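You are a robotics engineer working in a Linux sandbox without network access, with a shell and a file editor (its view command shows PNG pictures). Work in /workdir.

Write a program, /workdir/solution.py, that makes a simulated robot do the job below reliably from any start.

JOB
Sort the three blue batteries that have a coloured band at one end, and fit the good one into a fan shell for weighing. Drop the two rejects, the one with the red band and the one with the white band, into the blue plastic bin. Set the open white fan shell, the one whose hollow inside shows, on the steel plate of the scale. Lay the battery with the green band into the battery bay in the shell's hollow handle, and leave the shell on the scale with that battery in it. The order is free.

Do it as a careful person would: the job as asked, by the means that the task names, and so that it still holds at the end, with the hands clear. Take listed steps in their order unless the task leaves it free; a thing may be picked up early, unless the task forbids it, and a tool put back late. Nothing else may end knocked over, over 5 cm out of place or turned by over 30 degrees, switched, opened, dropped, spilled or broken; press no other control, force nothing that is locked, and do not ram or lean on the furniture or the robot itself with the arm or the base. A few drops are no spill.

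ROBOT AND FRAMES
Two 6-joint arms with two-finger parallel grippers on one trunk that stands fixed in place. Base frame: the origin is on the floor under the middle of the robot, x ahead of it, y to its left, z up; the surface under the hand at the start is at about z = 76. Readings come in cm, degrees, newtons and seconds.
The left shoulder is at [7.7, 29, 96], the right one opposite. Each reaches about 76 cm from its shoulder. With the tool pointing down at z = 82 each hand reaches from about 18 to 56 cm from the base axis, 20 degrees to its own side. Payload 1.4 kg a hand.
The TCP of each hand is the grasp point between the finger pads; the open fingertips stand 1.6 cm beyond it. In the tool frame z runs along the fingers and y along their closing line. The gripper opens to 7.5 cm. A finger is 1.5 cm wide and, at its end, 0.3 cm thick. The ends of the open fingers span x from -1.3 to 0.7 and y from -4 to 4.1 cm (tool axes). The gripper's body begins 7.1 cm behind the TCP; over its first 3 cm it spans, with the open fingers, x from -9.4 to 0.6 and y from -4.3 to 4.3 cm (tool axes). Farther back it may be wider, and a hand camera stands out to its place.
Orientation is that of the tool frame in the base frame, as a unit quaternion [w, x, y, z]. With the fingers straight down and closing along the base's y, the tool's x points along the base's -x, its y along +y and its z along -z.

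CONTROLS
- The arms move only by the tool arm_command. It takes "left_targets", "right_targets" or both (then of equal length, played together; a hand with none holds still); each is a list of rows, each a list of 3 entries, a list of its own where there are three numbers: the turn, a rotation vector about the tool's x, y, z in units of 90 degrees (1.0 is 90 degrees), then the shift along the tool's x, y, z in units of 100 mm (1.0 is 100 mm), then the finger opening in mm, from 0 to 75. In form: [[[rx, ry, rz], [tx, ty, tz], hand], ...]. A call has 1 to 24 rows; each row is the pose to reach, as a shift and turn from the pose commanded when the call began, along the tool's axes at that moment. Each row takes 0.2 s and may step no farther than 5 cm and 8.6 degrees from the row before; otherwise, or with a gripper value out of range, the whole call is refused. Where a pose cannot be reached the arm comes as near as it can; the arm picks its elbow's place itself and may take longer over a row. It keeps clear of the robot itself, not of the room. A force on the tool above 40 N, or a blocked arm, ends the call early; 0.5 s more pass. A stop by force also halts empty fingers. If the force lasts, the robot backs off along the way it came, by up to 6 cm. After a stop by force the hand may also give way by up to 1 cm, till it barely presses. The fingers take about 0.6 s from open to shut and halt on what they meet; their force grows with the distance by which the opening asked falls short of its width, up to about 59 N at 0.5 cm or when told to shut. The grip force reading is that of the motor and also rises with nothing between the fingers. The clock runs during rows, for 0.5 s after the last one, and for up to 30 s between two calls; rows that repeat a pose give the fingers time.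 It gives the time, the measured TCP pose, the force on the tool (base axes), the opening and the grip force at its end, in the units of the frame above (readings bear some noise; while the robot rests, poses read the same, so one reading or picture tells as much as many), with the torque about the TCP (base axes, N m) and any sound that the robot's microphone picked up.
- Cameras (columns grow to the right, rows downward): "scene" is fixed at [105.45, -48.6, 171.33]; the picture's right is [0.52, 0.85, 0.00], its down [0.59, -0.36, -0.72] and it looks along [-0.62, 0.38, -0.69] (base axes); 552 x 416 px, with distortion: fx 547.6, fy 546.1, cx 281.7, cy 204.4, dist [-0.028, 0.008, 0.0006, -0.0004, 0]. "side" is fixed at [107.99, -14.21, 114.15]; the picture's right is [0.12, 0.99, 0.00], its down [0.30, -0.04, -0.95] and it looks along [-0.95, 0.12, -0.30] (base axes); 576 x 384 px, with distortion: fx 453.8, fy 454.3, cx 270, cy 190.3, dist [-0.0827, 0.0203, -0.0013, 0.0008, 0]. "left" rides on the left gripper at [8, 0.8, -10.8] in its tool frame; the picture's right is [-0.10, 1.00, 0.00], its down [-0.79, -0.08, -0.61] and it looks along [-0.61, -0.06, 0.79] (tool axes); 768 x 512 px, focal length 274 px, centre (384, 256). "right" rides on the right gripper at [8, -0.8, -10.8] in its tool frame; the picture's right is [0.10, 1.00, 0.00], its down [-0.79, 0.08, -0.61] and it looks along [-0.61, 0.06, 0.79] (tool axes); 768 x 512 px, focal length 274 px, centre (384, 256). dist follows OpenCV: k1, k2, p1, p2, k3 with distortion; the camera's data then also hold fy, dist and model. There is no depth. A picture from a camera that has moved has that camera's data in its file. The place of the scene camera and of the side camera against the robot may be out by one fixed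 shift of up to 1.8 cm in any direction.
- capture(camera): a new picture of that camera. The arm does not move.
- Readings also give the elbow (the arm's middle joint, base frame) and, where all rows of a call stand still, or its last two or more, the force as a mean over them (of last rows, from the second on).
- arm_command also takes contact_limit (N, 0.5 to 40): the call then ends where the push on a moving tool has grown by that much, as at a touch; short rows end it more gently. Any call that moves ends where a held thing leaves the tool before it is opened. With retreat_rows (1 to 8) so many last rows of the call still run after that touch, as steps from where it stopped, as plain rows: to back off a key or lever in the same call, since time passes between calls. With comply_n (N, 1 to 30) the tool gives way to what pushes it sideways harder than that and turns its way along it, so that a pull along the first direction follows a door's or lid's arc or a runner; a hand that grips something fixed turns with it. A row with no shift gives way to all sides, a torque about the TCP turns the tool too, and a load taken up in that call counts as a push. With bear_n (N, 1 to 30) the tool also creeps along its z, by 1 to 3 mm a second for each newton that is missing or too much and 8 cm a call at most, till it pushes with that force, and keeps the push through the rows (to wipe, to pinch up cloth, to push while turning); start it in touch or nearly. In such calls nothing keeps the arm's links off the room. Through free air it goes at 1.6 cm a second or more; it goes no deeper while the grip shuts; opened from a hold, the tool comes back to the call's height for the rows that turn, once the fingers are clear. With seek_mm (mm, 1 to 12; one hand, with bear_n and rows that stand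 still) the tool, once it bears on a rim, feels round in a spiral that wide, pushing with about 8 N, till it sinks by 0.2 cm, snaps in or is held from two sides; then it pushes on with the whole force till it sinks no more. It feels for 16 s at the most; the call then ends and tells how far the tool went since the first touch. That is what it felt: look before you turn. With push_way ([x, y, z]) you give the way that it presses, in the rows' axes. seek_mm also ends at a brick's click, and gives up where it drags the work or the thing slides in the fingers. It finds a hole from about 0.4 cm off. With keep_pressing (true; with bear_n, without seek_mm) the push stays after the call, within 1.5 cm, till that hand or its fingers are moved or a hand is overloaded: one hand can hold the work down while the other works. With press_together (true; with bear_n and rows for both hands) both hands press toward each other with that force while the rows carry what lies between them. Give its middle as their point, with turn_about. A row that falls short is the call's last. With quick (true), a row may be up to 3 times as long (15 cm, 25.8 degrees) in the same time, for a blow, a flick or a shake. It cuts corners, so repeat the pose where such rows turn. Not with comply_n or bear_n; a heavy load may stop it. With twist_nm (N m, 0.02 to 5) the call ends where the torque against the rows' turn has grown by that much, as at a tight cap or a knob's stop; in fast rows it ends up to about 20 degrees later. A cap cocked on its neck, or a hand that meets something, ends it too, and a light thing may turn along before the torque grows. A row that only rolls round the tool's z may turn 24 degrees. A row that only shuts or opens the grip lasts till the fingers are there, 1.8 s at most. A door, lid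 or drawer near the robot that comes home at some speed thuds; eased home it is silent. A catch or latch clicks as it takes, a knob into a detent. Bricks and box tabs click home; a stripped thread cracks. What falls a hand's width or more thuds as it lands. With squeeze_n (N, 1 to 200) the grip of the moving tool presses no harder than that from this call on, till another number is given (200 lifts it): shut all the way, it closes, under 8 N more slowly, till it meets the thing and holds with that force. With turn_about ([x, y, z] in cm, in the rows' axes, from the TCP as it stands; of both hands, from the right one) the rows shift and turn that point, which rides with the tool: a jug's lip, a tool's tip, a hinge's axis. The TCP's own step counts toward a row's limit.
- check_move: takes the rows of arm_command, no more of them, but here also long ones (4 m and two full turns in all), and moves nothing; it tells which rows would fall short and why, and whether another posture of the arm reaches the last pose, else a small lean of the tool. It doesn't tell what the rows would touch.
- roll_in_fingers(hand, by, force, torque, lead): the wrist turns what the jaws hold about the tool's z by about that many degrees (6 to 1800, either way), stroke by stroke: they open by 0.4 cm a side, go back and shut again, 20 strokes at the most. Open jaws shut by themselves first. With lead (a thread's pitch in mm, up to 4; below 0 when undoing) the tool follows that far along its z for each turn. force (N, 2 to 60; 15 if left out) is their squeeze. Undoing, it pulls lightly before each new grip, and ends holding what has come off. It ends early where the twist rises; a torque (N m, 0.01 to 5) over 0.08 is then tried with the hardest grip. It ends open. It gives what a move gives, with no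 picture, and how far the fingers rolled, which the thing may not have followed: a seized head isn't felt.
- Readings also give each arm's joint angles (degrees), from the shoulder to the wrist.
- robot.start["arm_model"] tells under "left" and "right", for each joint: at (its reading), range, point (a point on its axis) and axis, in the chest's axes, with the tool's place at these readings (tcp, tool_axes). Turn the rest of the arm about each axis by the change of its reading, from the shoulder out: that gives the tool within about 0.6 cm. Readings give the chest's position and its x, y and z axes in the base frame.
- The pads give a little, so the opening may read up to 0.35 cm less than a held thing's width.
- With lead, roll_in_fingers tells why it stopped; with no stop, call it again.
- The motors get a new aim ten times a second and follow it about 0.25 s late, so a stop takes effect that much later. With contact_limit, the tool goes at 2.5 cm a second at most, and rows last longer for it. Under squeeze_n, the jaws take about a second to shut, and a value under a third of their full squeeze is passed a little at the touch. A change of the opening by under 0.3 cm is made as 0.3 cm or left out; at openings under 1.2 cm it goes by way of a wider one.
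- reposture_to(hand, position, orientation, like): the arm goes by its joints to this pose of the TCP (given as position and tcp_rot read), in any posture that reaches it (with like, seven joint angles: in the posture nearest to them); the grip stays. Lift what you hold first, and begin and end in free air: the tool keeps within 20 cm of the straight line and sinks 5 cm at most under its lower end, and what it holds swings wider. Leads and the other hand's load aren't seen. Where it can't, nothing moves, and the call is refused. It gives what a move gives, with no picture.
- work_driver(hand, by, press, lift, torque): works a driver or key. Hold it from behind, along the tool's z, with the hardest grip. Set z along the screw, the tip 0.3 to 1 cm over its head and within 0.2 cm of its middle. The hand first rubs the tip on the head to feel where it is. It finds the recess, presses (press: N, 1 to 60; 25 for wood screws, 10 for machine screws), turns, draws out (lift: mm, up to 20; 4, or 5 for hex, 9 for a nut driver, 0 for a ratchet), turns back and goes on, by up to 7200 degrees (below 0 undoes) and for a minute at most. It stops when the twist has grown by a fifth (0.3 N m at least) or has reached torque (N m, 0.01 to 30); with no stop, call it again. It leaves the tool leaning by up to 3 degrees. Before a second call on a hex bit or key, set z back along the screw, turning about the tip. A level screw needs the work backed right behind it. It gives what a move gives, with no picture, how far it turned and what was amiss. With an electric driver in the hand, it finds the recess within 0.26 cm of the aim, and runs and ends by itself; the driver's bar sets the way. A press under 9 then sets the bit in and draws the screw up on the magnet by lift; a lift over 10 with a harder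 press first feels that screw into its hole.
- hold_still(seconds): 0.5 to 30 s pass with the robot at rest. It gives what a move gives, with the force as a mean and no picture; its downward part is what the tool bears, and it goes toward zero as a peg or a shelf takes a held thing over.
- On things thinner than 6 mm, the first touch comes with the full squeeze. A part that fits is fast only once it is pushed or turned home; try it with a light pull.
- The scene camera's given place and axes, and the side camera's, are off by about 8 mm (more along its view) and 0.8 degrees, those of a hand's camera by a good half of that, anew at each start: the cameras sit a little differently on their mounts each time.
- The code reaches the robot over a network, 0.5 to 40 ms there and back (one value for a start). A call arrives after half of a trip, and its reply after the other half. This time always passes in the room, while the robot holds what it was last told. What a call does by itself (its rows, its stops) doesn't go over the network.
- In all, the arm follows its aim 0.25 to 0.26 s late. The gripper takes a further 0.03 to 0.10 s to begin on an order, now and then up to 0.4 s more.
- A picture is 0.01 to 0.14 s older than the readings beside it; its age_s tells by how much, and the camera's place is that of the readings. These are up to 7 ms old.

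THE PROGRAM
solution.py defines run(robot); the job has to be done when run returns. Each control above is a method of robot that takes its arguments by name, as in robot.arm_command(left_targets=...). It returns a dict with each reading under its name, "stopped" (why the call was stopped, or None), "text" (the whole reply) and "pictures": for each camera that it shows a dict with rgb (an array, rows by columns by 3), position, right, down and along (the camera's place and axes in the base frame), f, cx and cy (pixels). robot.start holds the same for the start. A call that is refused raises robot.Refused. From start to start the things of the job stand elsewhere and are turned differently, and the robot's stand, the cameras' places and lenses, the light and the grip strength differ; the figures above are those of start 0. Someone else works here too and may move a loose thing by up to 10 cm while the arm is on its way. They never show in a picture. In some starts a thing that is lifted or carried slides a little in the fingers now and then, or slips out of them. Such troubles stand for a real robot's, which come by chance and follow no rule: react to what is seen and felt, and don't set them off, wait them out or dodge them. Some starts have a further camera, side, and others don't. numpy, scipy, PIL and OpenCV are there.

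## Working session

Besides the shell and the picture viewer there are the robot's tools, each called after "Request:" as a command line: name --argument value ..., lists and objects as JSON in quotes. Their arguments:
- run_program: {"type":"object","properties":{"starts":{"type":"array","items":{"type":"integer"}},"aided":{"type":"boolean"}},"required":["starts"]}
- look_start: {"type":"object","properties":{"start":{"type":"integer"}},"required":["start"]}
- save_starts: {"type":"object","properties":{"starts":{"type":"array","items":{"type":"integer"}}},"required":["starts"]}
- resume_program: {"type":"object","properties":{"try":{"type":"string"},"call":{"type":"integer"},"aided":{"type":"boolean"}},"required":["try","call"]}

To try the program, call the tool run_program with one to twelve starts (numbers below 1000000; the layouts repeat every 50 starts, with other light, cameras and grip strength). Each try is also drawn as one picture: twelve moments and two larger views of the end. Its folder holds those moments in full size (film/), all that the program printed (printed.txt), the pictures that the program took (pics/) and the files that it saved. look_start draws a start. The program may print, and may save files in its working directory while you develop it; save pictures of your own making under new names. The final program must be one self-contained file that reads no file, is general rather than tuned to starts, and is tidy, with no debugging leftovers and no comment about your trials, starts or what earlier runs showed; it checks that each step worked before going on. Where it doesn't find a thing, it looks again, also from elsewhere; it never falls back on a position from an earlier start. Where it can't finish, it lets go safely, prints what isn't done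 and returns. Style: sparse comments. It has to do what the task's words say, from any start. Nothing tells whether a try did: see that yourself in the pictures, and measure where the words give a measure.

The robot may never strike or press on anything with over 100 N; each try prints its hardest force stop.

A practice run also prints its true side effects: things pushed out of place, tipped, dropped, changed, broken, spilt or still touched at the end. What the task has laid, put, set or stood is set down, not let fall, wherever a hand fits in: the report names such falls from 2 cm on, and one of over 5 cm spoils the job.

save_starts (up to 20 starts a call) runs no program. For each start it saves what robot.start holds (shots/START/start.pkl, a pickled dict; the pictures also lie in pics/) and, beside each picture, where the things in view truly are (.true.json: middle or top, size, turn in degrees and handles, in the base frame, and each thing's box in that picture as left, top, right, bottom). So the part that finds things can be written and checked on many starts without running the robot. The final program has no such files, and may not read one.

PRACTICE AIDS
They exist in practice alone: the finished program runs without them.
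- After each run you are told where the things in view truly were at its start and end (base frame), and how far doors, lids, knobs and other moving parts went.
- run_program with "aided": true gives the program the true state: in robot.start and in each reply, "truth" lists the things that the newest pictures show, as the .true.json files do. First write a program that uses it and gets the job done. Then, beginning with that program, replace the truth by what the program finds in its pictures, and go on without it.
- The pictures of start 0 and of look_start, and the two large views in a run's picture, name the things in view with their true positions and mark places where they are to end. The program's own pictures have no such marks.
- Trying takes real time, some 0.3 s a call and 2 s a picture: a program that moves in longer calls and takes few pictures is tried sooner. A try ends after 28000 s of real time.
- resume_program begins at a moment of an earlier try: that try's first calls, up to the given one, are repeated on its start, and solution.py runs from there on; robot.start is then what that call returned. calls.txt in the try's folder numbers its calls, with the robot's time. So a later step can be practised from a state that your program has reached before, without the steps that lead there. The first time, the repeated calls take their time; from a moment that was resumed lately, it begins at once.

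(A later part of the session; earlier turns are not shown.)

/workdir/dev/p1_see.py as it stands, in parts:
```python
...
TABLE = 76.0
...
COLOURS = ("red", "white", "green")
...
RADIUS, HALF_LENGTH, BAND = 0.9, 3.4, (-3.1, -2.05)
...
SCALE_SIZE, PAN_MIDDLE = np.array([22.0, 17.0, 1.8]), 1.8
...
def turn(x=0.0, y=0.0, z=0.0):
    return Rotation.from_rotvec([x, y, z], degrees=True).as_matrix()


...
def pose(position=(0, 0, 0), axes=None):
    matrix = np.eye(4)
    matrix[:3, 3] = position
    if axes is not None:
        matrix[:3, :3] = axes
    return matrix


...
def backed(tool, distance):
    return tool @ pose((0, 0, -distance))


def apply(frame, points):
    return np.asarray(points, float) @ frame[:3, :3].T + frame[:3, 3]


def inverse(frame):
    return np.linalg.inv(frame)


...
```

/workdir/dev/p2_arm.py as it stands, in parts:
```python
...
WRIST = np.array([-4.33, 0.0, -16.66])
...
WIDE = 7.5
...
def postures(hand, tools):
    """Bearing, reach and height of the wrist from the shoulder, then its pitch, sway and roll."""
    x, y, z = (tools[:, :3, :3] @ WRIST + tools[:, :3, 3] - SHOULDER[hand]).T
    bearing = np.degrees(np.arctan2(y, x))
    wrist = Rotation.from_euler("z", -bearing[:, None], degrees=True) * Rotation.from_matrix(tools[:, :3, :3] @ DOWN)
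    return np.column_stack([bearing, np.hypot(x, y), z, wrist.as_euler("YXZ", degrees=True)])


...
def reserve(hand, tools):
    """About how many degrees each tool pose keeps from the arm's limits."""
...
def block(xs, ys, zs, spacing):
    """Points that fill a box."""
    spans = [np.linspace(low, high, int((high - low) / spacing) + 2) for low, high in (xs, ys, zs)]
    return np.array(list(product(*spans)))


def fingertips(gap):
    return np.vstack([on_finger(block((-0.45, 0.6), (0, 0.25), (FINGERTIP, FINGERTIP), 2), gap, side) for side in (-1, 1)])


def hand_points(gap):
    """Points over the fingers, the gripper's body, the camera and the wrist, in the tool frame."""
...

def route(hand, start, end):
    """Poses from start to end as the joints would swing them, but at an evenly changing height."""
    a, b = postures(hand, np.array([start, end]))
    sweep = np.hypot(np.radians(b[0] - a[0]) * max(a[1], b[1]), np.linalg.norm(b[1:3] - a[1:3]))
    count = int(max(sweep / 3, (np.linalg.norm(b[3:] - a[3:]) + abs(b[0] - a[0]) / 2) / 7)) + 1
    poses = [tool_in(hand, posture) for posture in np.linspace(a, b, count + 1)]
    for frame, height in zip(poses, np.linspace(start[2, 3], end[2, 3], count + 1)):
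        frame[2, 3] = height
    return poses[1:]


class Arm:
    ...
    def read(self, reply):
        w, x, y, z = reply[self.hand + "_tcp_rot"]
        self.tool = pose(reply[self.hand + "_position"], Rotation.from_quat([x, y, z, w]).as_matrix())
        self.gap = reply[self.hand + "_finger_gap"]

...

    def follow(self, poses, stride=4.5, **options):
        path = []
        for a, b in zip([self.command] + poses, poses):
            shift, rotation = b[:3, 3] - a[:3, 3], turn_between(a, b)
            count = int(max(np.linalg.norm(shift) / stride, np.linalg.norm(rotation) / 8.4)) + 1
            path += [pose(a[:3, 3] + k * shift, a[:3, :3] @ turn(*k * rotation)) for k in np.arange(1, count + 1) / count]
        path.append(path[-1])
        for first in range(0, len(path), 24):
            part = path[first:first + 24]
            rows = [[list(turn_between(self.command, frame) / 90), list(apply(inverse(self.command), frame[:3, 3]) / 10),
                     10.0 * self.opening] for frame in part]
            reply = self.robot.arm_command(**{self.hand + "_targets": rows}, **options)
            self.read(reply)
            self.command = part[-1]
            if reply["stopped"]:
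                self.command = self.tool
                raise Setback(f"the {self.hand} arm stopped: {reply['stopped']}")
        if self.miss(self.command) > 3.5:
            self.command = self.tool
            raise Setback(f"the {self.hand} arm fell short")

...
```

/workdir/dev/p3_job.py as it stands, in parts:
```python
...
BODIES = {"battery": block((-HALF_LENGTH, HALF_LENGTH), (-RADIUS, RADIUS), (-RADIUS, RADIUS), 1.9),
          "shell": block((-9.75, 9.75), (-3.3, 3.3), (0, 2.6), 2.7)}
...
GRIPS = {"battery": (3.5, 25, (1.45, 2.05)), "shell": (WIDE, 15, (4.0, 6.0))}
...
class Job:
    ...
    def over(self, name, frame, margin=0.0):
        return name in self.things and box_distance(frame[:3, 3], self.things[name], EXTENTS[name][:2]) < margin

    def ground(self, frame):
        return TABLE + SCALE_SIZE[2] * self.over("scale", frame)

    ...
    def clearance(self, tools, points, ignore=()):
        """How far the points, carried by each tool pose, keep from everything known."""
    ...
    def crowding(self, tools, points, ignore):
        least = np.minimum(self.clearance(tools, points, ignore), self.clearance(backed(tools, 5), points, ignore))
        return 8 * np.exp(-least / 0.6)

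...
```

```bash
cd /workdir/dev; cat p3_job.py
```

```text
from p2_arm import *  # BUILD-SKIP


HOVER = 9.0
SHELF = (pose((3, 0, 89)), np.array([13.0, 40.0, 3.0]))

# Half sizes about each thing's origin; the shell, the scale and the bin have theirs on the underside.
EXTENTS = {"battery": (HALF_LENGTH, RADIUS, RADIUS), "shell": (9.75, 3.3, 2.6), "scale": (11.0, 8.5, 1.8),
           "bin": (8.0, 6.2, 6.6), "post": (2.5, 2.5, 100.0)}
BODIES = {"battery": block((-HALF_LENGTH, HALF_LENGTH), (-RADIUS, RADIUS), (-RADIUS, RADIUS), 1.9),
          "shell": block((-9.75, 9.75), (-3.3, 3.3), (0, 2.6), 2.7)}

# For each kind: the fingers' opening before the grasp, the squeeze, and the range of gaps of a sound hold.
GRIPS = {"battery": (3.5, 25, (1.45, 2.05)), "shell": (WIDE, 15, (4.0, 6.0))}


def kind_of(name):
    return "battery" if name in COLOURS else name


def box_distance(points, frame, half):
    excess = np.abs(apply(inverse(frame), points))[..., :len(half)] - half
    return np.linalg.norm(np.maximum(excess, 0), axis=-1) + np.minimum(excess.max(axis=-1), 0)


def grasps(name):
    """Tool poses in the thing's frame: for taking it, and once it has settled between the pads; and their costs."""
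    if name == "shell":
        spots, depth = [((1.0, 0.55, 1.3), 0), ((3.5, 0.55, 1.3), 0.7), ((-2.0, 0.62, 1.3), 1.5)], 0.8
    else:
        offsets = (0.0, 0.5, 1.2) if name == "green" else (-1.2, 0.0, 0.5, 1.2)
        spots, depth = [((x, 0, 0), (x - 0.4) ** 2 / 2) for x in offsets], 0.55
    tips = fingertips(GRIPS[kind_of(name)][0])
    floor = 0.3 if name == "shell" else 0.1 - RADIUS
    takes, holds, costs = [], [], []
    for (spot, cost), flip, lean, side in product(spots, (0, 180), range(-20, 31, 5), range(-24, 25, 3)):
        upright = turn(z=flip) @ turn(y=-lean) @ DOWN
        hold = backed(pose(spot, upright), (-(tips @ upright.T)[:, 2].min() - depth) / -upright[2, 2])
        take = pose(spot) @ pose(axes=turn(x=side)) @ pose(-np.array(spot)) @ hold
        shortfall = max(floor - apply(take, tips)[:, 2].min(), 0)
        takes.append(backed(take, shortfall / -take[2, 2]))
        holds.append(hold)
        costs.append(cost + (lean / 18) ** 2 + (side / 10) ** 2 + (shortfall / (0.8 if name == "shell" else 0.15)) ** 2)
    return np.array(takes), np.array(holds), np.array(costs)


def strain(arm, tools):
    """The cost of working at these tool poses and hovering behind them, as far as the joints go."""
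    least = np.minimum(reserve(arm.hand, tools), reserve(arm.hand, backed(tools, HOVER)))
    return np.where(least > 1, 6 * np.exp(-np.maximum(least, 0) / 5), np.inf)


def tilted(tools):
    return (np.degrees(np.arccos(np.clip(-tools[:, 2, 2], -1, 1))) / 25) ** 2


class Job:
    def __init__(self, robot):
        self.robot = robot
        self.arms = [Arm(robot, "left"), Arm(robot, "right")]
        self.things = {}
        self.failed = []

    # Finding things

    def over(self, name, frame, margin=0.0):
        return name in self.things and box_distance(frame[:3, 3], self.things[name], EXTENTS[name][:2]) < margin

    def ground(self, frame):
        return TABLE + SCALE_SIZE[2] * self.over("scale", frame)

    def guesses(self, view, name):
        if name == "scale":
            return find_box(view, "grey", SCALE_SIZE, SCALE_SIZE[2], np.arange(-40, 41, 5))
        if name == "bin":
            return [guess @ flat(0, 0, 0, yaw) for guess in find_box(view, "bin", BIN_SIZE, 4, np.arange(0, 180, 10))
                    for yaw in (0, 45, 90, 135)]
        levels = (TABLE, TABLE + SCALE_SIZE[2])
        found = [(z, guess) for z in levels for guess in (find_shell(view, z) if name == "shell" else view.batteries(z, name))]
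        return [guess for z, guess in found if z == TABLE and not self.over("scale", guess, -1.5)
                or z > TABLE and self.over("scale", guess, 1.5)]

    def fit(self, view, name, guesses, shown=0.5, support=0.58):
        """The best sighting of a thing near any of these poses, or None."""
        kind = kind_of(name)
        sightings = [Sighting(view, kind, guess, 2.5 if kind in ("scale", "bin") else 0.9) for guess in guesses]
        sightings = [s for s in sightings if s.shown >= shown and s.support >= support
                     and (kind != "battery" or shows_band(view, s.as_seen, name))]
        return max(sightings, key=lambda s: s.support * s.shown ** 0.3, default=None)

    def find(self, view, name, **limits):
        return self.fit(view, name, self.guesses(view, name), **limits)

    def survey(self, views, names):
        """Note where most of the views agree that these things are; returns the names that none shows."""
        missing = []
        for name in names:
            seen = [s for s in (self.find(view, name, shown=0.6) for view in views) if s]
            groups = [[b for b in seen if apart(a.pose, b.pose) < 6] for a in seen]
            if not groups:
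                missing.append(name)
                continue
            group = max(groups, key=lambda group: sum(s.support for s in group))
            best = max(group, key=lambda s: s.support * s.shown)
            x, y = np.mean([s.pose[:2, 3] for s in group], axis=0)
            self.things[name] = flat(x, y, best.pose[2, 3], yaw_of(best.pose))
        return missing

    def fixed_views(self, pictures=None):
        cameras = [name for name in ("scene", "side") if name in self.robot.start["pictures"]]
        return [View((pictures or self.robot.capture(camera=name)["pictures"])[name]) for name in cameras]

    def search(self, names):
        """Look for things with the arms out of the way, then with the hand cameras from several places."""
        for arm in self.arms:
            self.park(arm)
        missing = self.survey(self.fixed_views(), names)
        for (x, y, yaw), arm in product([(32, 8, -10), (38, 24, 0), (44, 6, -50), (26, 12, -100)], self.arms):
            if missing and not arm.load:
                side = 1 if arm.hand == "left" else -1
                self.travel(arm, pose((x, side * y, TABLE + 20), turn(z=side * yaw) @ DOWN), WIDE)
                missing = self.survey([arm.look()], missing)
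        if missing:
            raise Setback("could not find: " + ", ".join(missing))

    def sight(self, arm, name, view=None, **limits):
        """Fit a thing where it was last seen or else anywhere in the hand camera's picture."""
        view = view or arm.look()
        seen = self.fit(view, name, [self.things[name]], **limits)
        if not seen or seen.support < 0.75:
            seen = max(filter(None, (seen, self.find(view, name, **limits))), key=lambda s: s.support, default=None)
        if not seen:
            raise Setback(f"the {name} is not where it was")
        self.things[name] = seen.pose
        return seen

    # Keeping clear

    def clearance(self, tools, points, ignore=()):
        """How far the points, carried by each tool pose, keep from everything known."""
        cloud = points @ tools[:, :3, :3].transpose(0, 2, 1) + tools[:, None, :3, 3]
        least = 3 * box_distance(cloud, *SHELF)
        for name, frame in self.things.items():
            if name in ignore:
                continue
            half = np.array(EXTENTS[kind_of(name)])
            if name == "bin":
                wall = np.abs(box_distance(cloud, frame, half[:2] - 0.5))
                distance = np.hypot(wall, np.maximum(cloud[..., 2] - TABLE - half[2], 0)) - 0.8
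            else:
                distance = box_distance(cloud, frame, half)
            # The post is known only roughly, so it counts from farther away.
            least = np.minimum(least, (distance - 1) / 3 if name == "post" else distance)
        return least.min(axis=1)

    def crowding(self, tools, points, ignore):
        least = np.minimum(self.clearance(tools, points, ignore), self.clearance(backed(tools, 5), points, ignore))
        return 8 * np.exp(-least / 0.6)

    def outline(self, arm):
        points = hand_points(arm.gap if arm.load else WIDE)
        return np.vstack([points, apply(arm.hold, BODIES[kind_of(arm.load)])]) if arm.load else points

    def travel(self, arm, target, opening=None):
        """Swing to the target, as low and as directly as the things on the way allow."""
        for other in self.arms:
            if other is not arm and apart(target, self.rest(arm)) > 1:
                self.park(other)
        points, ignore = self.outline(arm), (arm.load,)
        enough = min(1.2, *self.clearance(np.array([arm.command, target]), points, ignore) - 0.2)
        best = None
        for inward, height in product((0, 6, -5, 12), (0, 5, 7, 9.5, 12, 16, 22)):
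            stops = [arm.command]
            for end in (arm.command, target):
                posture = postures(arm.hand, end[None])[0] + (0, -inward, max(TABLE + height - end[2, 3], 0), 0, 0, 0)
                stops.append(tool_in(arm.hand, posture))
            stops.append(target)
            path = [frame for a, b in zip(stops, stops[1:]) for frame in route(arm.hand, a, b)]
            tools = np.array(path)
            merit = min(self.clearance(tools, points, ignore).min() - enough, 0) + min(reserve(arm.hand, tools).min() + 1, 0) / 3
            if best is None or merit > best[0] + 0.1:
                best = merit, path
            if merit >= 0:
                break
        arm.opening = arm.opening if opening is None else opening
        arm.follow(best[1])

    def rest(self, arm):
        side = 1 if arm.hand == "left" else -1
        return pose((29, 40 * side, TABLE + 24), turn(z=20 * side) @ DOWN)

    def park(self, arm):
        if apart(arm.command, self.rest(arm)) > 3:
            self.travel(arm, self.rest(arm))

    # Picking and placing

    def choose_grasp(self, name, goals, arms):
        """The arm, the grasp and its cost with which a thing is best taken for one of the goals."""
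        takes, holds, base = grasps(name)
        tools = self.things[name] @ takes
        ignore = (name, *(below for below in ("scale", "shell") if self.over(below, self.things[name])))
        unique, index = np.unique(holds.round(4), axis=0, return_inverse=True)
        options = []
        for arm in arms:
            ends = (goals[None] @ unique[:, None]).reshape(-1, 4, 4)
            costs = base + strain(arm, tools) + (strain(arm, ends) + tilted(ends)).reshape(len(unique), -1).min(axis=1)[index.ravel()]
            for hand, failed in self.failed:
                costs += 2 * (hand == arm.hand) * np.exp(-np.linalg.norm(tools - failed, axis=(1, 2)) / 2)
            near = np.argsort(costs)[:400]
            costs = costs[near] + self.crowding(tools[near], hand_points(GRIPS[kind_of(name)][0]), ignore)
            best = near[costs.argmin()]
            options.append((costs.min(), arm, takes[best], holds[best]))
        return min(options, key=lambda option: option[0])

    def choose_goal(self, arm, goals, ignore=()):
        tools = goals @ inverse(arm.hold)
        costs = strain(arm, tools) + tilted(tools) + np.arange(len(goals)) / len(goals)
        costs += self.crowding(tools, self.outline(arm), (arm.load, *ignore))
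        if not costs.min() < 40:
            raise Setback(f"the {arm.load} cannot be put there with this grip")
        return costs.argmin()

    def pick(self, name, goals):
        """Take a thing, looking again at each stage of the way down; returns the arm that holds it."""
        kind = kind_of(name)
        opening, squeeze, _ = GRIPS[kind]
        arm = seen = None
        for _ in range(5):
            cost, best, take, hold = self.choose_grasp(name, goals, self.arms)
            if not cost < 40:
                raise OutOfReach(f"the {name} is out of reach")
            hover = backed(self.things[name] @ take, HOVER)
            if best is arm and apart(hover, arm.tool) < 4 and np.linalg.norm(turn_between(hover, arm.tool)) < 25:
                break
            arm = best
            self.travel(arm, hover, WIDE)
            view = arm.look()
            seen = self.sight(arm, name, view)
            self.note_neighbours(view, name)
        else:
            raise Setback(f"no steady approach to the {name}")
        self.failed.append((arm.hand, self.things[name] @ take))
        arm.opening = opening
        for distance in (3.0, 0.3, 0, 0):
            before = seen.pose
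            arm.move(backed(seen.tool_for(seen.pose @ take), distance), tries=1 if distance > 1 else 2)
            seen = self.sight(arm, name, shown=0.4, support=0.5)
            if apart(before, seen.pose) > 2 or abs(wrap(yaw_of(before) - yaw_of(seen.pose))) > 15:
                raise Setback(f"the {name} has moved")
            error = apply(inverse(seen.pose @ take), arm.tool[:3, 3])
            if (np.abs(error) < (0.5, 0.3, 0.13 if name == "green" else 0.25)).all():
                break
        if np.linalg.norm(error) > 0.9:
            raise Setback(f"the fingers did not get round the {name}")
        arm.grip(0, squeeze_n=squeeze)
        arm.load, arm.hold = name, inverse(pose(error) @ hold) if False else inverse(hold @ pose(error * (1, 0, 1)))
        self.check_gap(arm)
        arm.move(raised(arm.tool, 10 if name in ("red", "white") else 4), tries=2, tolerance=0.5)
        self.check_hold(arm, arm.look())
        self.failed.pop()
        return arm

    def note_neighbours(self, view, name):
        for other in list(self.things):
            if other not in (name, "post") and apart(self.things[other], view.tool) < 25:
                seen = self.find(view, other, shown=0.65, support=0.7)
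                if seen and apart(seen.pose, view.tool) < 22:
                    self.things[other] = seen.pose

    def check_gap(self, arm):
        low, high = GRIPS[kind_of(arm.load)][2]
        if not low < arm.gap < high:
            raise Setback(f"the {arm.load} is not properly between the fingers")

    def check_hold(self, arm, view):
        """Measure how the thing sits in the fingers, and blank it out of the view."""
        self.check_gap(arm)
        kind = kind_of(arm.load)
        spread = (0.8, 0.15, 0.4, 0.01, 6, 2) if kind == "battery" else (0.8, 0.3, 0.5, 6, 6, 5)
        held = view.tool @ arm.hold
        frame, shown, support = fit_free(view, kind, [held], spread)
        if support < 0.7:
            slides = [held @ pose((x, 0, z), turn(y=pitch)) for x, z, pitch in product((-1.2, 0, 1.2), (-0.4, 0.2), (-12, 0, 12))]
            frame, shown, support = fit_free(view, kind, [frame] + slides, spread)
        if support < 0.45 or shown < 0.25:
            raise Setback(f"the {arm.load} does not show in the fingers")
        arm.hold = inverse(view.tool) @ frame
        view.hide_body(apply(frame, BODIES[kind]))

    def let_go(self, arm, opening, lift=HOVER):
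        name = arm.load
        self.things[name] = flat(*(arm.tool @ arm.hold)[:3, 3], yaw_of(arm.tool @ arm.hold))
        arm.load = None
        arm.grip(opening)
        arm.move(backed(arm.tool, lift))

    def bring(self, arm, place, goals, height, looks=3):
        """Carry the load to this height over one of the goals, given in the frame of a place, and sight that place."""
        for _ in range(looks):
            goal = goals[self.choose_goal(arm, self.things[place] @ goals, () if place == "bin" else ("scale", place))]
            before = self.things[place]
            self.travel(arm, raised(before @ goal, height) @ inverse(arm.hold))
            view = arm.look()
            self.check_hold(arm, view)
            try:
                seen = self.sight(arm, place, view, shown=0.3, support=0.5)
            except Setback:
                self.search([place])
                continue
            if apart(before, seen.pose) < 4 and abs(wrap(2 * (yaw_of(before) - yaw_of(seen.pose)))) < 50:
                return seen, goal if abs(wrap(yaw_of(before) - yaw_of(seen.pose))) < 90 else flat(0, 0, 0, 180) @ goal
        raise Setback(f"could not get over the {place}")

    def free_spots(self, name):
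        z = TABLE if name == "shell" else TABLE + RADIUS
        spots = np.array([flat(x, y, z, yaw) for x, y, yaw in product(range(30, 46, 3), range(-12, 13, 3), range(0, 360, 30))])
        room = self.clearance(spots, BODIES[kind_of(name)], (name,))
        order = np.argsort(np.abs(spots[:, 1, 3]) / 10 + np.abs(spots[:, 0, 3] - 36) / 10 - np.minimum(room, 4))
        return spots[order[:200]]

    def put_aside(self, arm):
        """Set the load down on a free part of the table that both arms reach."""
        spots = self.free_spots(arm.load)
        target = spots[self.choose_goal(arm, spots)] @ inverse(arm.hold)
        self.travel(arm, raised(target, 4))
        arm.lower_until_borne(target)
        self.let_go(arm, GRIPS[kind_of(arm.load)][0])

    def fetch(self, name, place, goals):
        """Take a thing so that it can go to one of the goals, handing it across the table if need be."""
        try:
            return self.pick(name, self.things[place] @ goals)
        except OutOfReach:
            self.put_aside(self.pick(name, self.free_spots(name)))
            return self.pick(name, self.things[place] @ goals)

    # The steps

    def discard(self, colour):
        lengthwise = 0.0
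        goals = np.array([pose((lengthwise, 0, 4.0), turn(z=yaw) @ turn(y=pitch))
                          for pitch in (0, -15, 15) for yaw in range(0, 360, 15)])
        arm = self.fetch(colour, "bin", goals)
        seen, goal = self.bring(arm, "bin", goals, 7)
        target = seen.pose @ goal @ inverse(arm.hold)
        arm.move(raised(target, 6))
        arm.move(target, tries=2, tolerance=0.6)
        self.let_go(arm, 3.5, 11)
        del self.things[colour]
        arm.grip(WIDE)
        arm.look()

    def weigh_shell(self):
        goals = np.array([flat(PAN_MIDDLE, 0, SCALE_SIZE[2], head + yaw) for yaw in (10, 0, 20, -10, 30, -20) for head in (90, -90)])
        arm = self.fetch("shell", "scale", goals)
        seen, goal = self.bring(arm, "scale", goals, 2.5)
        arm.lower_until_borne(seen.tool_for(seen.pose @ goal @ inverse(arm.hold)))
        self.let_go(arm, WIDE)
        self.sight(arm, "shell", shown=0.4, support=0.45)

    def fit_battery(self):
        seat = flat(*BAY, 180)
        arm = self.fetch("green", "shell", seat[None])
        seen, _ = self.bring(arm, "shell", seat[None], 3.5)
        for height in (1.2, 0.2, 0, 0, 0):
            # The battery may roll about its axis, so the pads are set level across the bay.
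            across = arm.hold[:3, :3].T @ (0, 1, 0)
            arm.hold = arm.hold @ pose(axes=turn(x=np.degrees(np.arctan(across[2] / across[1]))))
            inside = seat @ inverse(arm.hold)
            inside = raised(inside, max(RAIL_TOP + 0.15 - apply(inside, fingertips(arm.gap))[:, 2].min(), 0.1))
            error = apply(inverse(seen.pose), arm.tool[:3, 3]) - inside[:3, 3]
            if (np.abs(error) < (0.3, 0.17, 0.15)).all():
                break
            arm.move(seen.tool_for(seen.pose @ raised(inside, height)), tries=2, tolerance=0.08)
            view = arm.look()
            self.check_hold(arm, view)
            seen = self.sight(arm, "shell", view, shown=0.25, support=0.45)
        self.let_go(arm, 2.4, 6)
        arm.grip(WIDE)
        arm.look()

    def work(self):
        pictures = self.robot.start["pictures"]
        views = self.fixed_views(pictures) + [arm.look(pictures[arm.hand]) for arm in self.arms]
        self.things["post"] = find_post(views)
        missing = self.survey(views, ["scale", "bin", "shell", *COLOURS])
        if missing:
            self.search(missing)
        self.discard("red")
        self.discard("white")
        self.weigh_shell()
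        self.fit_battery()
        for arm in self.arms:
            self.park(arm)


class OutOfReach(Setback):
    pass


def run(robot):
    Job(robot).work()
```

```bash
cd /workdir; ls; ls runs runs/006_start27; cat runs/006_start27/trace.txt | cut -c1-220; cat dev/wrist.py dev/plan0.py dev/mont.py dev/summ.py dev/base.py
```

```text
dev
pics
runs
shots
solution.py
start0
runs:
003_start0
004_start27
005_start27
006_start27

runs/006_start27:
calls.txt
film
film.png
log.pkl
pics
printed.txt
solution.py
trace.txt
[0 0s] survey [('scale', '(37.29 -27.10 76.23 y-0.3)'), ('bin', '(43.13 24.33 76.81 y159.6)'), ('shell', '(47.87 -6.38 76.03 y80.9)'), ('red', '(24.57 10.46 77.01 y59.9)'), ('white', '(27.78 1.89 76.93 y116.7)'), ('green
[0 0s] == discard red
[0 0s] == pick red
[0 0s] grasp red left cost 0.1 (0.50 0.00 1.05 y180.0) lean -0 side 0 at (24.57 10.46 77.01 y59.9)
[1 5s]  travel right (29.00 -40.00 100.00 y160.0) lean -0 side 0 off [0.1, -0.1, -0.2]
[2 8s]  travel left (24.82 10.89 87.06 y-120.1) lean -0 side 0 off [-0.0, -0.3, 0.1]
[3 8s]   sight red (24.44 10.98 77.43 y71.3) sh 1.00 su 1.00 tilt [-0.6, 0.5] tool-in [-0.24, -0.47, 9.68] TRUE [23.9, 11.4, 76.9] y67.0 t0
[3 8s] grasp red left cost 0.6 (0.59 0.00 1.08 y180.0) lean -5 side 0 at (24.44 10.98 77.43 y71.3)
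[4 9s]    move (24.74 11.82 81.49 y-108.7) err [-0.05, 0.21, 0.13] trail [0.07, 0.08, -0.18] F [1.6, -1.8, 1.4]
[5 9s]   sight red (24.40 11.10 77.52 y71.1) sh 1.00 su 1.00 tilt [-3.1, 1.1] tool-in [0.98, 0.03, 4.1] TRUE [23.9, 11.4, 76.9] y67.0 t0
[7 12s]    move (24.61 11.70 78.90 y-108.9) err [-0.02, 0.1, -0.11] trail [-0.19, 0.04, -0.21] F [0.0, -1.2, 0.7]
[8 12s]   sight red (24.28 10.98 77.34 y71.1) sh 1.00 su 1.00 tilt [-2.9, 1.0] tool-in [0.88, -0.03, 1.45] TRUE [23.9, 11.4, 76.9] y67.0 t0
[10 13s]    move (24.47 11.54 78.43 y-108.9) err [-0.01, -0.09, -0.03] trail [-0.27, 0.1, -0.26] F [-0.6, 1.5, 2.1]
[11 13s]   sight red (24.13 10.84 77.33 y70.7) sh 1.00 su 1.00 tilt [-2.9, 1.0] tool-in [0.69, -0.11, 1.07] TRUE [23.9, 11.4, 76.9] y67.0 t0
[12 16s]    grip 0 gap 1.75
[14 18s]    move (24.41 11.47 88.30 y-109.1) err [-0.05, -0.12, 0.09] trail [0.26, -0.2, 0.42] F [1.3, 0.8, -2.2]
[15 18s]   hold red [0.57, 0.05, 1.14] x-axis [-1.0, -0.0, -0.08] z [0.08, -0.0, -1.0] gap 1.75 fit [0.57, 0.96] TRUE [23.8, 11.2, 86.9] y67.0 t0
[15 18s] == bring bin
[17 25s]  travel left (43.14 23.97 89.04 y99.6) lean 11 side -0 off [-0.2, -0.1, -0.1]
[18 25s]   hold red [0.44, 0.1, 1.13] x-axis [-1.0, 0.02, -0.08] z [0.08, -0.0, -1.0] gap 1.75 fit [0.63, 0.72] TRUE [43.2, 23.8, 87.4] y-84.0 t19
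[18 25s]   sight bin (43.20 25.02 76.63 y164.3) sh 0.81 su 0.87 tilt [0.7, -0.3] tool-in [-0.09, 1.15, 12.28] TRUE [43.8, 24.5, 79.3] y-110.0 t0
[19 26s]    move (43.15 24.78 87.82 y103.3) err [0.22, -0.1, 0.41] trail [-0.06, 0.18, -0.28] F [0.4, -1.8, 0.9]
[20 28s]    move (43.15 24.78 81.82 y103.3) err [-0.17, 0.14, -0.18] trail [0.11, 0.04, -0.1] F [-6.4, 1.6, -0.2]
[21 29s]    grip 3.5 gap 3.54
[22 31s]    move (42.63 26.84 92.49 y103.3) err [-0.23, -0.15, -0.89] trail [0.28, 0.19, 0.76] F [0.7, -1.4, -0.9]
[23 32s]    grip 7.5 gap 7.5
[24 32s] == discard white
[24 32s] == pick white
[24 32s] grasp white left cost 0.1 (0.50 0.00 1.05 y-0.0) lean -0 side 0 at (28.59 2.25 76.77 y121.4)
[25 37s]  travel left (28.33 2.68 86.82 y121.4) lean -0 side 0 off [-0.0, 0.0, 0.1]
[26 37s]   sight white (27.14 1.37 76.90 y120.1) sh 1.00 su 0.98 tilt [1.1, 0.6] tool-in [0.56, -1.69, 10.0] TRUE [27.2, 2.4, 76.9] y116.0 t0
[26 37s] grasp white left cost 0.1 (0.50 0.00 1.05 y-0.0) lean -0 side 0 at (27.14 1.37 76.90 y120.1)
[27 39s]    move (26.92 1.74 80.95 y120.1) err [0.2, -0.09, 0.21] trail [-0.19, 0.07, -0.29] F [-3.1, 2.9, 1.8]
[28 39s]   sight white (26.79 1.47 77.06 y119.9) sh 1.00 su 0.96 tilt [2.4, 1.5] tool-in [-0.01, -0.38, 4.1] TRUE [27.2, 2.4, 76.9] y116.0 t0
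[30 41s]    move (26.54 1.89 78.41 y119.8) err [-0.13, 0.19, -0.22] trail [-0.26, -0.03, -0.24] F [-1.2, 4.4, 1.0]
[31 41s]   sight white (26.64 1.75 77.23 y120.0) sh 1.00 su 0.98 tilt [3.4, 2.0] tool-in [0.4, 0.03, 0.96] TRUE [27.2, 2.4, 76.9] y116.0 t0
[32 43s]    grip 0 gap 1.75
[34 46s]    move (26.31 2.07 88.13 y119.8) err [0.08, 0.03, 0.0] trail [-0.17, -0.32, 0.78] F [1.0, 0.0, -2.6]
[35 46s]   hold white [-0.51, 0.05, 0.97] x-axis [1.0, 0.01, -0.01] z [-0.01, -0.0, -1.0] gap 1.75 fit [0.54, 0.96] TRUE [27.1, 2.2, 86.8] y115.0 t0
[35 46s] == bring bin
[36 51s]  travel left (43.25 24.50 88.59 y-90.3) lean 1 side -0 off [-0.1, -0.2, 0.1]
[37 51s]   hold white [-0.76, -0.01, 1.12] x-axis [0.99, 0.02, -0.15] z [-0.15, -0.0, -0.99] gap 1.75 fit [0.52, 0.62] TRUE [42.7, 24.5, 87.8] y-96.0 t5
[37 51s]   sight bin (43.63 24.58 76.63 y164.2) sh 0.83 su 0.86 tilt [1.3, -1.6] tool-in [0.41, 0.44, 12.03] TRUE [43.8, 24.5, 79.3] y-110.0 t0
[38 52s]    move (43.61 23.66 87.62 y-89.9) err [0.06, 0.34, 0.01] trail [0.08, -0.11, -0.08] F [-3.6, 1.9, -1.1]
[39 53s] STOP stopped in row 4 (left hand): the arm was blocked; the commanded pose is now the measured one
[39 53s] SETBACK in move : the left arm stopped: stopped in row 4 (left hand): the arm was blocked; the commanded pose is now the measured one
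[39 53s] Traceback (most recent call last):
  File "solution.py", line 1038, in run
    try: _run(_Rob(robot))
         ~~~~^^^^^^^^^^^^^
  File "solution.py", line 978, in run
    Job(robot).work()
    ~~~~~~~~~~~~~~~^^
  File "solution.py", line 966, in work
    self.discard("white")
    ~~~~~~~~~~~~^^^^^^^^^
  File "solution.py", line 1007, in f
    try: r=g(s,*a,**k)
           ~^^^^^^^^^^
  File "solution.py", line 923, in discard
    arm.move(target, tries=2, tolerance=0.6)
    ~~~~~~~~^^^^^^^^^^^^^^^^^^^^^^^^^^^^^^^^
  File "solution.py", line 1007, in f
    try: r=g(s,*a,**k)
           ~^^^^^^^^^^
  File "solution.py", line 561, in move
    self.follow([pose(target[:3, 3] + np.clip(trail, (-1, -1, -1.2), (1, 1, 2)), axes)], stride=2)
    ~~~~~~~~~~~^^^^^^^^^^^^^^^^^^^^^^^^^^^^^^^^^^^^^^^^^^^^^^^^^^^^^^^^^^^^^^^^^^^^^^^^^^^^^^^^^^^
  File "solution.py", line 548, in follow
    raise Setback(f"the {self.hand} arm stopped: {reply['stopped']}")
<run_path>.Setback: the left arm stopped: stopped in row 4 (left hand): the arm was blocked; the commanded pose is now the measured one

[39 53s] cpu 3.630020883
import sys; sys.path.insert(0,'dev')
from evalsee import *
from p2_arm import *
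c=[]
for s in range(40):
    st=pickle.load(open(f'shots/{s}/start.pkl','rb')); p=st['pictures']['side']; v=View(p)
    for h in('left','right'):
        T=tcp(st,h); P=postures(h,T[None])[0]; W=apply(T,WRIST); n=turn(z=P[0])[:,0]; ray=W-v.camera[:3,3]; ray/=np.linalg.norm(ray); u=v.project(W+(0,0,5))
        if 40<u[0]<530 and 30<u[1]: c.append((abs(ray@n),s,h))
c.sort(); ims=[]
for _,s,h in c[:4]:
    st=pickle.load(open(f'shots/{s}/start.pkl','rb')); p=st['pictures']['side']; v=View(p); T=tcp(st,h); P=postures(h,T[None])[0]; W=apply(T,WRIST); n=turn(z=P[0])[:,0]
    im=cv2.resize(p['rgb'][...,::-1],None,fx=4,fy=4,interpolation=cv2.INTER_CUBIC); im=(255*(im/255.)**.55).astype('uint8'); im=cv2.copyMakeBorder(im,400,400,400,400,0)
    for a in range(-10,11,5):
        for b in range(-15,15,5): cv2.circle(im,tuple(np.rint(v.project(W+a*n+(0,0,b))*4+401).astype(int)),4 if (a,b)!=(0,0) else 8,(0,0,255),-1)
    u=np.rint(v.project(W)*4+400).astype(int); ims.append(im[u[1]-300:u[1]+450,u[0]-380:u[0]+380]); print(_,s,h)
cv2.imwrite('dev/a.png',np.vstack([np.hstack(ims[:2]),np.hstack(ims[2:])]))
import sys,time,pickle,json; sys.path.insert(0,'dev')
from p3_job import *
class R: pass
for s in range(int(sys.argv[1]),int(sys.argv[2])):
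    r=R(); r.start=pickle.load(open(f'shots/{s}/start.pkl','rb')); j=Job(r); t0=time.time()
    P=r.start['pictures']; views=j.fixed_views(P)+[a.look(P[a.hand]) for a in j.arms]
    j.things['post']=find_post(views); miss=j.survey(views,['scale','bin','shell',*COLOURS]); t1=time.time()
    th={t['name']:t for t in json.load(open(f'shots/{s}/pics/000_scene.true.json'))['things']}
    N={'red':'red-ringed battery','white':'white-ringed battery','green':'green-ringed battery','shell':'fan shell','bin':'parts bin','scale':'bench scale'}
    err={n:(round(float(np.linalg.norm(j.things[n][:2,3]-th[N[n]]['centre'][:2])),1),int(abs(wrap(yaw_of(j.things[n])-th[N[n]]['yaw']) if n not in('bin','scale') else wrap(2*(yaw_of(j.things[n])-th[N[n]]['yaw']-90))/2))) for n in N if n not in miss}
    out=[]
    gb=np.array([pose((0,0,4.0),turn(z=y)@turn(y=p)) for p in(0,-15,15) for y in range(0,360,15)])
    gs=np.array([flat(PAN_MIDDLE,0,1.8,h+y) for y in(10,0,20,-10,30,-20) for h in(90,-90)])
    for n,g in(('red',j.things['bin']@gb),('white',j.things['bin']@gb),('shell',j.things['scale']@gs),('green',(j.things['scale']@gs[0]@flat(*BAY,180))[None])):
        c,a,t,h=j.choose_grasp(n,g,j.arms); out.append('%s %.1f l%d s%d'%(a.hand[0],c,np.degrees(np.arcsin(-t[2,0])).round(),np.degrees(np.arcsin(t[2,1])).round()))
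    print(s,miss,{k:v for k,v in err.items() if v[0]>2.5 or v[1]>8},out,'%.1f %.1f'%(t1-t0,time.time()-t1))
import cv2,sys,numpy as np
# mont.py out ncol scale x0,y0,x1,y1|all files...
out=sys.argv[1]; nc=int(sys.argv[2]); sc=float(sys.argv[3]); crop=sys.argv[4]
ims=[]
for f in sys.argv[5:]:
    im=cv2.imread(f)
    if crop!='all':
        x0,y0,x1,y1=map(int,crop.split(',')); im=im[y0:y1,x0:x1]
    im=cv2.resize(im,None,fx=sc,fy=sc,interpolation=cv2.INTER_CUBIC if sc>1 else cv2.INTER_AREA)
    if ims: im=cv2.resize(im,ims[0].shape[1::-1])
    cv2.putText(im,f.replace('runs/','').replace('pics/','').replace('.png','')[-28:],(5,14),0,0.45,(0,255,255),1)
    ims.append(im)
while len(ims)%nc: ims.append(ims[0]*0)
cv2.imwrite(out,np.vstack([np.hstack(ims[i:i+nc]) for i in range(0,len(ims),nc)]))
import json,pickle,glob,os,sys
import numpy as np
for s in sorted(int(x) for x in os.listdir('shots')):
    th={}
    for f in glob.glob(f'shots/{s}/pics/*.true.json'):
        for t in json.load(open(f))['things']:
            th.setdefault(t['name'],t)
    st=pickle.load(open(f'shots/{s}/start.pkl','rb'))
    def g(n):
        t=th.get(n)
        if t is None: return '   --   '
        c=t.get('centre',t.get('top'))
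        return '(%5.1f %5.1f %4.1f %4d)'%(*c,t['yaw'])
    print(s,'R',g('red-ringed battery'),'W',g('white-ringed battery'),'G',g('green-ringed battery'),'Sh',g('fan shell'),'bin',g('parts bin'),'pan',g('bench scale pan'),len(st['pictures']))
import numpy as np, cv2, pickle
from scipy.spatial.transform import Rotation as Rot
from scipy.optimize import least_squares

def rotv(v): return Rot.from_rotvec(v).as_matrix()
def logr(R): return Rot.from_matrix(R).as_rotvec()
def quat(q): return Rot.from_quat([q[1],q[2],q[3],q[0]]).as_matrix()
def rz(d): return rotv([0,0,np.radians(d)])
def unit(v):
    v=np.asarray(v,float); return v/np.linalg.norm(v)
DOWN=np.diag([-1.,1,-1])
def tool(yaw,lean=0,side=0):
    return rz(yaw)@rotv([np.radians(side),0,0])@rotv([0,-np.radians(lean),0])@DOWN

def ik(hand,p,R):
    s=1 if hand=='left' else -1
    W=p+R@np.array([-4.33,0,-16.66])
    d=W[:2]-[6,30*s]; az=np.arctan2(d[1],d[0])
    r=np.array([np.cos(az),np.sin(az),0]); t=np.array([-r[1],r[0],0])
    z=R[:,2]
    th=np.arctan2(z@r,-z[2]); ph=np.arcsin(np.clip(z@t,-1,1))
    a=np.hypot(*d)-2-7.4*np.sin(th); b=W[2]+7.4*np.cos(th)-96
    D=np.hypot(a,b); L1,L2=26.4,25.23
    c=(D*D-L1*L1-L2*L2)/(2*L1*L2)
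    e=np.arccos(np.clip(c,-1,1))
    j2=np.arctan2(a,b)-np.arctan2(L2*np.sin(e),L1+L2*np.cos(e))
    j3=e+np.radians(13.77)
    j4=np.pi-th-j2-j3
    n=r*np.cos(th)+np.array([0,0,np.sin(th)])
    roll=np.arctan2(R[:,1]@n,-R[:,0]@n)
    return np.degrees([az,j2,j3,j4,ph,roll]),D

class Arm:
    def __init__(s,robot,hand,log):
        s.r=robot;s.h=hand;s.log=log
        s.read(robot.start); s.cp,s.cR=s.p.copy(),s.R.copy(); s.grip=75
    def read(s,o):
        s.o=o;s.p=np.array(o[s.h+'_position']);s.R=quat(o[s.h+'_tcp_rot']);s.gap=o[s.h+'_finger_gap'];s.f=np.array(o[s.h+'_force'])
    def go(s,p,R,grip=None,step=3.,turn=7.,hold=0,**kw):
        p=np.array(p,float)
        if grip is not None: s.grip=grip
        w=logr(s.cR.T@R); n=max(1,int(np.ceil(max(np.linalg.norm(p-s.cp)/step,np.degrees(np.linalg.norm(w))/turn))))
        poses=[(s.cp+(p-s.cp)*k/n,s.cR@rotv(w*k/n)) for k in range(1,n+1)]+[(p,R)]*hold
        while poses:
            part,poses=poses[:24],poses[24:]
            rows=[[list(logr(s.cR.T@b)/(np.pi/2)),list(s.cR.T@(a-s.cp)/10),float(s.grip)] for a,b in part]
            o=s.r.arm_command(**{s.h+'_targets':rows},**kw)
            s.cp,s.cR=part[-1]; s.read(o)
            s.log.append(dict(kind='move',hand=s.h,cp=s.cp,cR=s.cR,o={k:v for k,v in o.items()}))
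            if o['stopped']: return o
        return o
    def look(s,cam=None):
        o=s.r.capture(camera=cam or s.h)
        s.log.append(dict(kind='look',hand=s.h,cp=s.cp,cR=s.cR,o=o))
        return o

WOFF=np.array([-4.33,0,-16.66])
def posture(hand,p,R):
    s=1 if hand=='left' else -1
    W=p+R@WOFF; q,D=ik(hand,p,R)
    return np.array([q[0],np.hypot(W[0]-6,W[1]-30*s),W[2],180-q[1]-q[2]-q[3],q[4],q[5]])
def unposture(hand,u):
    s=1 if hand=='left' else -1
    R=rz(u[0])@rotv([0,-np.radians(u[3]),0])@rotv([np.radians(u[4]),0,0])@DOWN@rz(u[5])
    W=np.array([6,30*s,u[2]])+rz(u[0])@[u[1],0,0]
    return W-R@WOFF,R
def margin(hand,p,R):
    q,D=ik(hand,p,R)
    return min((51.6-D)*5,118-abs(q[5]),88-abs(q[3]),88-abs(q[4]),175-q[2])
def play(s,poses,**kw):
    while poses:
        part,poses=poses[:24],poses[24:]
        rows=[[list(logr(s.cR.T@b)/(np.pi/2)),list(s.cR.T@(a-s.cp)/10),float(s.grip)] for a,b in part]
        o=s.r.arm_command(**{s.h+'_targets':rows},**kw)
        s.cp,s.cR=part[-1]; s.read(o)
        s.log.append(dict(kind='move',hand=s.h,cp=s.cp,cR=s.cR,o=o))
        if o['stopped']: print('STOP',o['stopped']); return o
    return o
def swing(s,p,R,grip=None,**kw):
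    if grip is not None: s.grip=grip
    a,b=posture(s.h,s.cp,s.cR),posture(s.h,np.array(p,float),R)
    for n in range(1,200):
        P=[unposture(s.h,a+(b-a)*k/n) for k in range(n+1)]
        if all(np.linalg.norm(x[0]-y[0])<3.5 and np.linalg.norm(logr(x[1].T@y[1]))<np.radians(8) for x,y in zip(P,P[1:])): break
    return play(s,P[1:],**kw)
def settle(s,p,R,n=2,tol=.15):
    for i in range(n):
        e=np.array(p)-s.p
        if np.linalg.norm(e)<tol: break
        s.go(s.cp+e,R@s.R.T@s.cR)
Arm.swing=swing;Arm.settle=settle
def rep(a,tag=''): print(tag,'p',a.p.round(2),'err',(a.p-a.cp).round(2),np.degrees(logr(a.R@a.cR.T)).round(1),'F',a.f,'gap',a.gap,a.o[a.h+'_finger_force'],a.o['stopped'],a.o['t'])
```

View /workdir/start0/pics/000_scene.png

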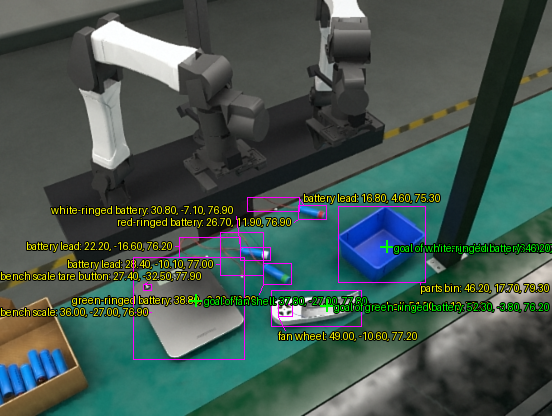

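```bash
cd /workdir/dev; python3 - <<'EOF'
s=open('p2_arm.py').read()
s=s.replace('''def route(hand, start, end):''','''def carried(frames, points):
    return points @ frames[:, :3, :3].transpose(0, 2, 1) + frames[:, None, :3, 3]


def wrist_motors(hand, tools):
    """Points over the motors that share the wrist's bearing and pitch, but not its sway and roll."""
    motors = np.vstack([block((4, 10.3), (-3, 3), (-3, 5), 3.2), block((-4, 4), (-4, 4), (4, 11), 8)])
    axes = Rotation.from_euler("ZY", postures(hand, tools)[:, [0, 3]], degrees=True).as_matrix()
    return motors @ axes.transpose(0, 2, 1) + carried(tools, WRIST[None])


def route(hand, start, end):''')
s=s.replace('''    def follow(self, poses''','''    def cloud(self, tools, gap=WIDE):
        """Points over the wrist, the hand and its load at each of these tool poses."""
        points = np.vstack([hand_points(self.gap), apply(self.hold, BODIES[kind_of(self.load)])]) if self.load else hand_points(gap)
        return np.concatenate([carried(tools, points), wrist_motors(self.hand, tools)], axis=1)

    def follow(self, poses''')
s=s.replace('''def fingertips(gap):''','''BODIES = {"battery": block((-HALF_LENGTH, HALF_LENGTH), (-RADIUS, RADIUS), (-RADIUS, RADIUS), 1.9),
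          "shell": block((-9.75, 9.75), (-3.3, 3.3), (0, 2.6), 2.7)}


def kind_of(name):
    return "battery" if name in COLOURS else name


def fingertips(gap):''')
open('p2_arm.py','w').write(s)
s=open('p3_job.py').read()
s=s.replace('''BODIES = {"battery": block((-HALF_LENGTH, HALF_LENGTH), (-RADIUS, RADIUS), (-RADIUS, RADIUS), 1.9),
          "shell": block((-9.75, 9.75), (-3.3, 3.3), (0, 2.6), 2.7)}
''','')
s=s.replace('''def kind_of(name):
    return "battery" if name in COLOURS else name


''','')
s=s.replace('''    def clearance(self, tools, points, ignore=()):
        """How far the points, carried by each tool pose, keep from everything known."""
        cloud = points @ tools[:, :3, :3].transpose(0, 2, 1) + tools[:, None, :3, 3]
''','''    def clearance(self, cloud, ignore=()):
        """How far each set of points keeps from everything known."""
''')
s=s.replace('''    def crowding(self, tools, points, ignore):
        least = np.minimum(self.clearance(tools, points, ignore), self.clearance(backed(tools, 5), points, ignore))
        return 8 * np.exp(-least / 0.6)

    def outline(self, arm):
        points = hand_points(arm.gap if arm.load else WIDE)
        return np.vstack([points, apply(arm.hold, BODIES[kind_of(arm.load)])]) if arm.load else points
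''','''    def crowding(self, arm, tools, ignore, gap=WIDE):
        least = np.minimum(*(self.clearance(arm.cloud(backed(tools, back), gap), ignore) for back in (0, 5)))
        return 8 * np.exp(-least / 0.6)
''')
s=s.replace('''        points, ignore = self.outline(arm), (arm.load,)
        enough = min(1.2, *self.clearance(np.array([arm.command, target]), points, ignore) - 0.2)
''','''        room = lambda tools: self.clearance(arm.cloud(np.array(tools)), (arm.load,)).min()
        enough = min(1.2, room([arm.command, target]) - 0.2)
''')
s=s.replace('''            tools = np.array(path)
            merit = min(self.clearance(tools, points, ignore).min() - enough, 0) + min(reserve(arm.hand, tools).min() + 1, 0) / 3
''','''            merit = min(room(path) - enough, 0) + min(reserve(arm.hand, np.array(path)).min() + 1, 0) / 3
''')
s=s.replace("self.crowding(tools[near], hand_points(GRIPS[kind_of(name)][0]), ignore)","self.crowding(arm, tools[near], ignore, GRIPS[kind_of(name)][0])")
s=s.replace("self.crowding(tools, self.outline(arm), (arm.load, *ignore))","self.crowding(arm, tools, (arm.load, *ignore))")
s=s.replace("room = self.clearance(spots, BODIES[kind_of(name)], (name,))","room = self.clearance(carried(spots, BODIES[kind_of(name)]), (name,))")
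s=s.replace("inverse(pose(error) @ hold) if False else ","")
s=s.replace('''        lengthwise = 0.0
        goals = np.array([pose((lengthwise, 0, 4.0), turn(z=yaw) @ turn(y=pitch))
                          for pitch in (0, -15, 15) for yaw in range(0, 360, 15)])
''','''        goals = np.array([pose((0, 0, 4.0), turn(z=yaw) @ turn(y=pitch) @ turn(x=roll))
                          for pitch, roll, yaw in product((0, -20, 20), (0, -22, 22), range(0, 360, 15))])
''')
s=s.replace('''    def ground(self, frame):
        return TABLE + SCALE_SIZE[2] * self.over("scale", frame)

''','')
open('p3_job.py','w').write(s)
EOF
cat > build.sh <<'EOF'
#!/bin/bash
# build.sh [dev [extra.py]]: concatenates the parts; "dev" appends the tracer (and an experiment)
cd /workdir
{ cat dev/p1_see.py; grep -v BUILD-SKIP dev/p2_arm.py; grep -v BUILD-SKIP dev/p3_job.py; [ "$1" = dev ] && cat dev/trace.py; [ -n "$2" ] && cat $2; } > solution.py
python3 -c "import ast;ast.parse(open('/workdir/solution.py').read())" && wc -l solution.py
EOF
cd ..; dev/build.sh dev
```

```text
1048 solution.py
```

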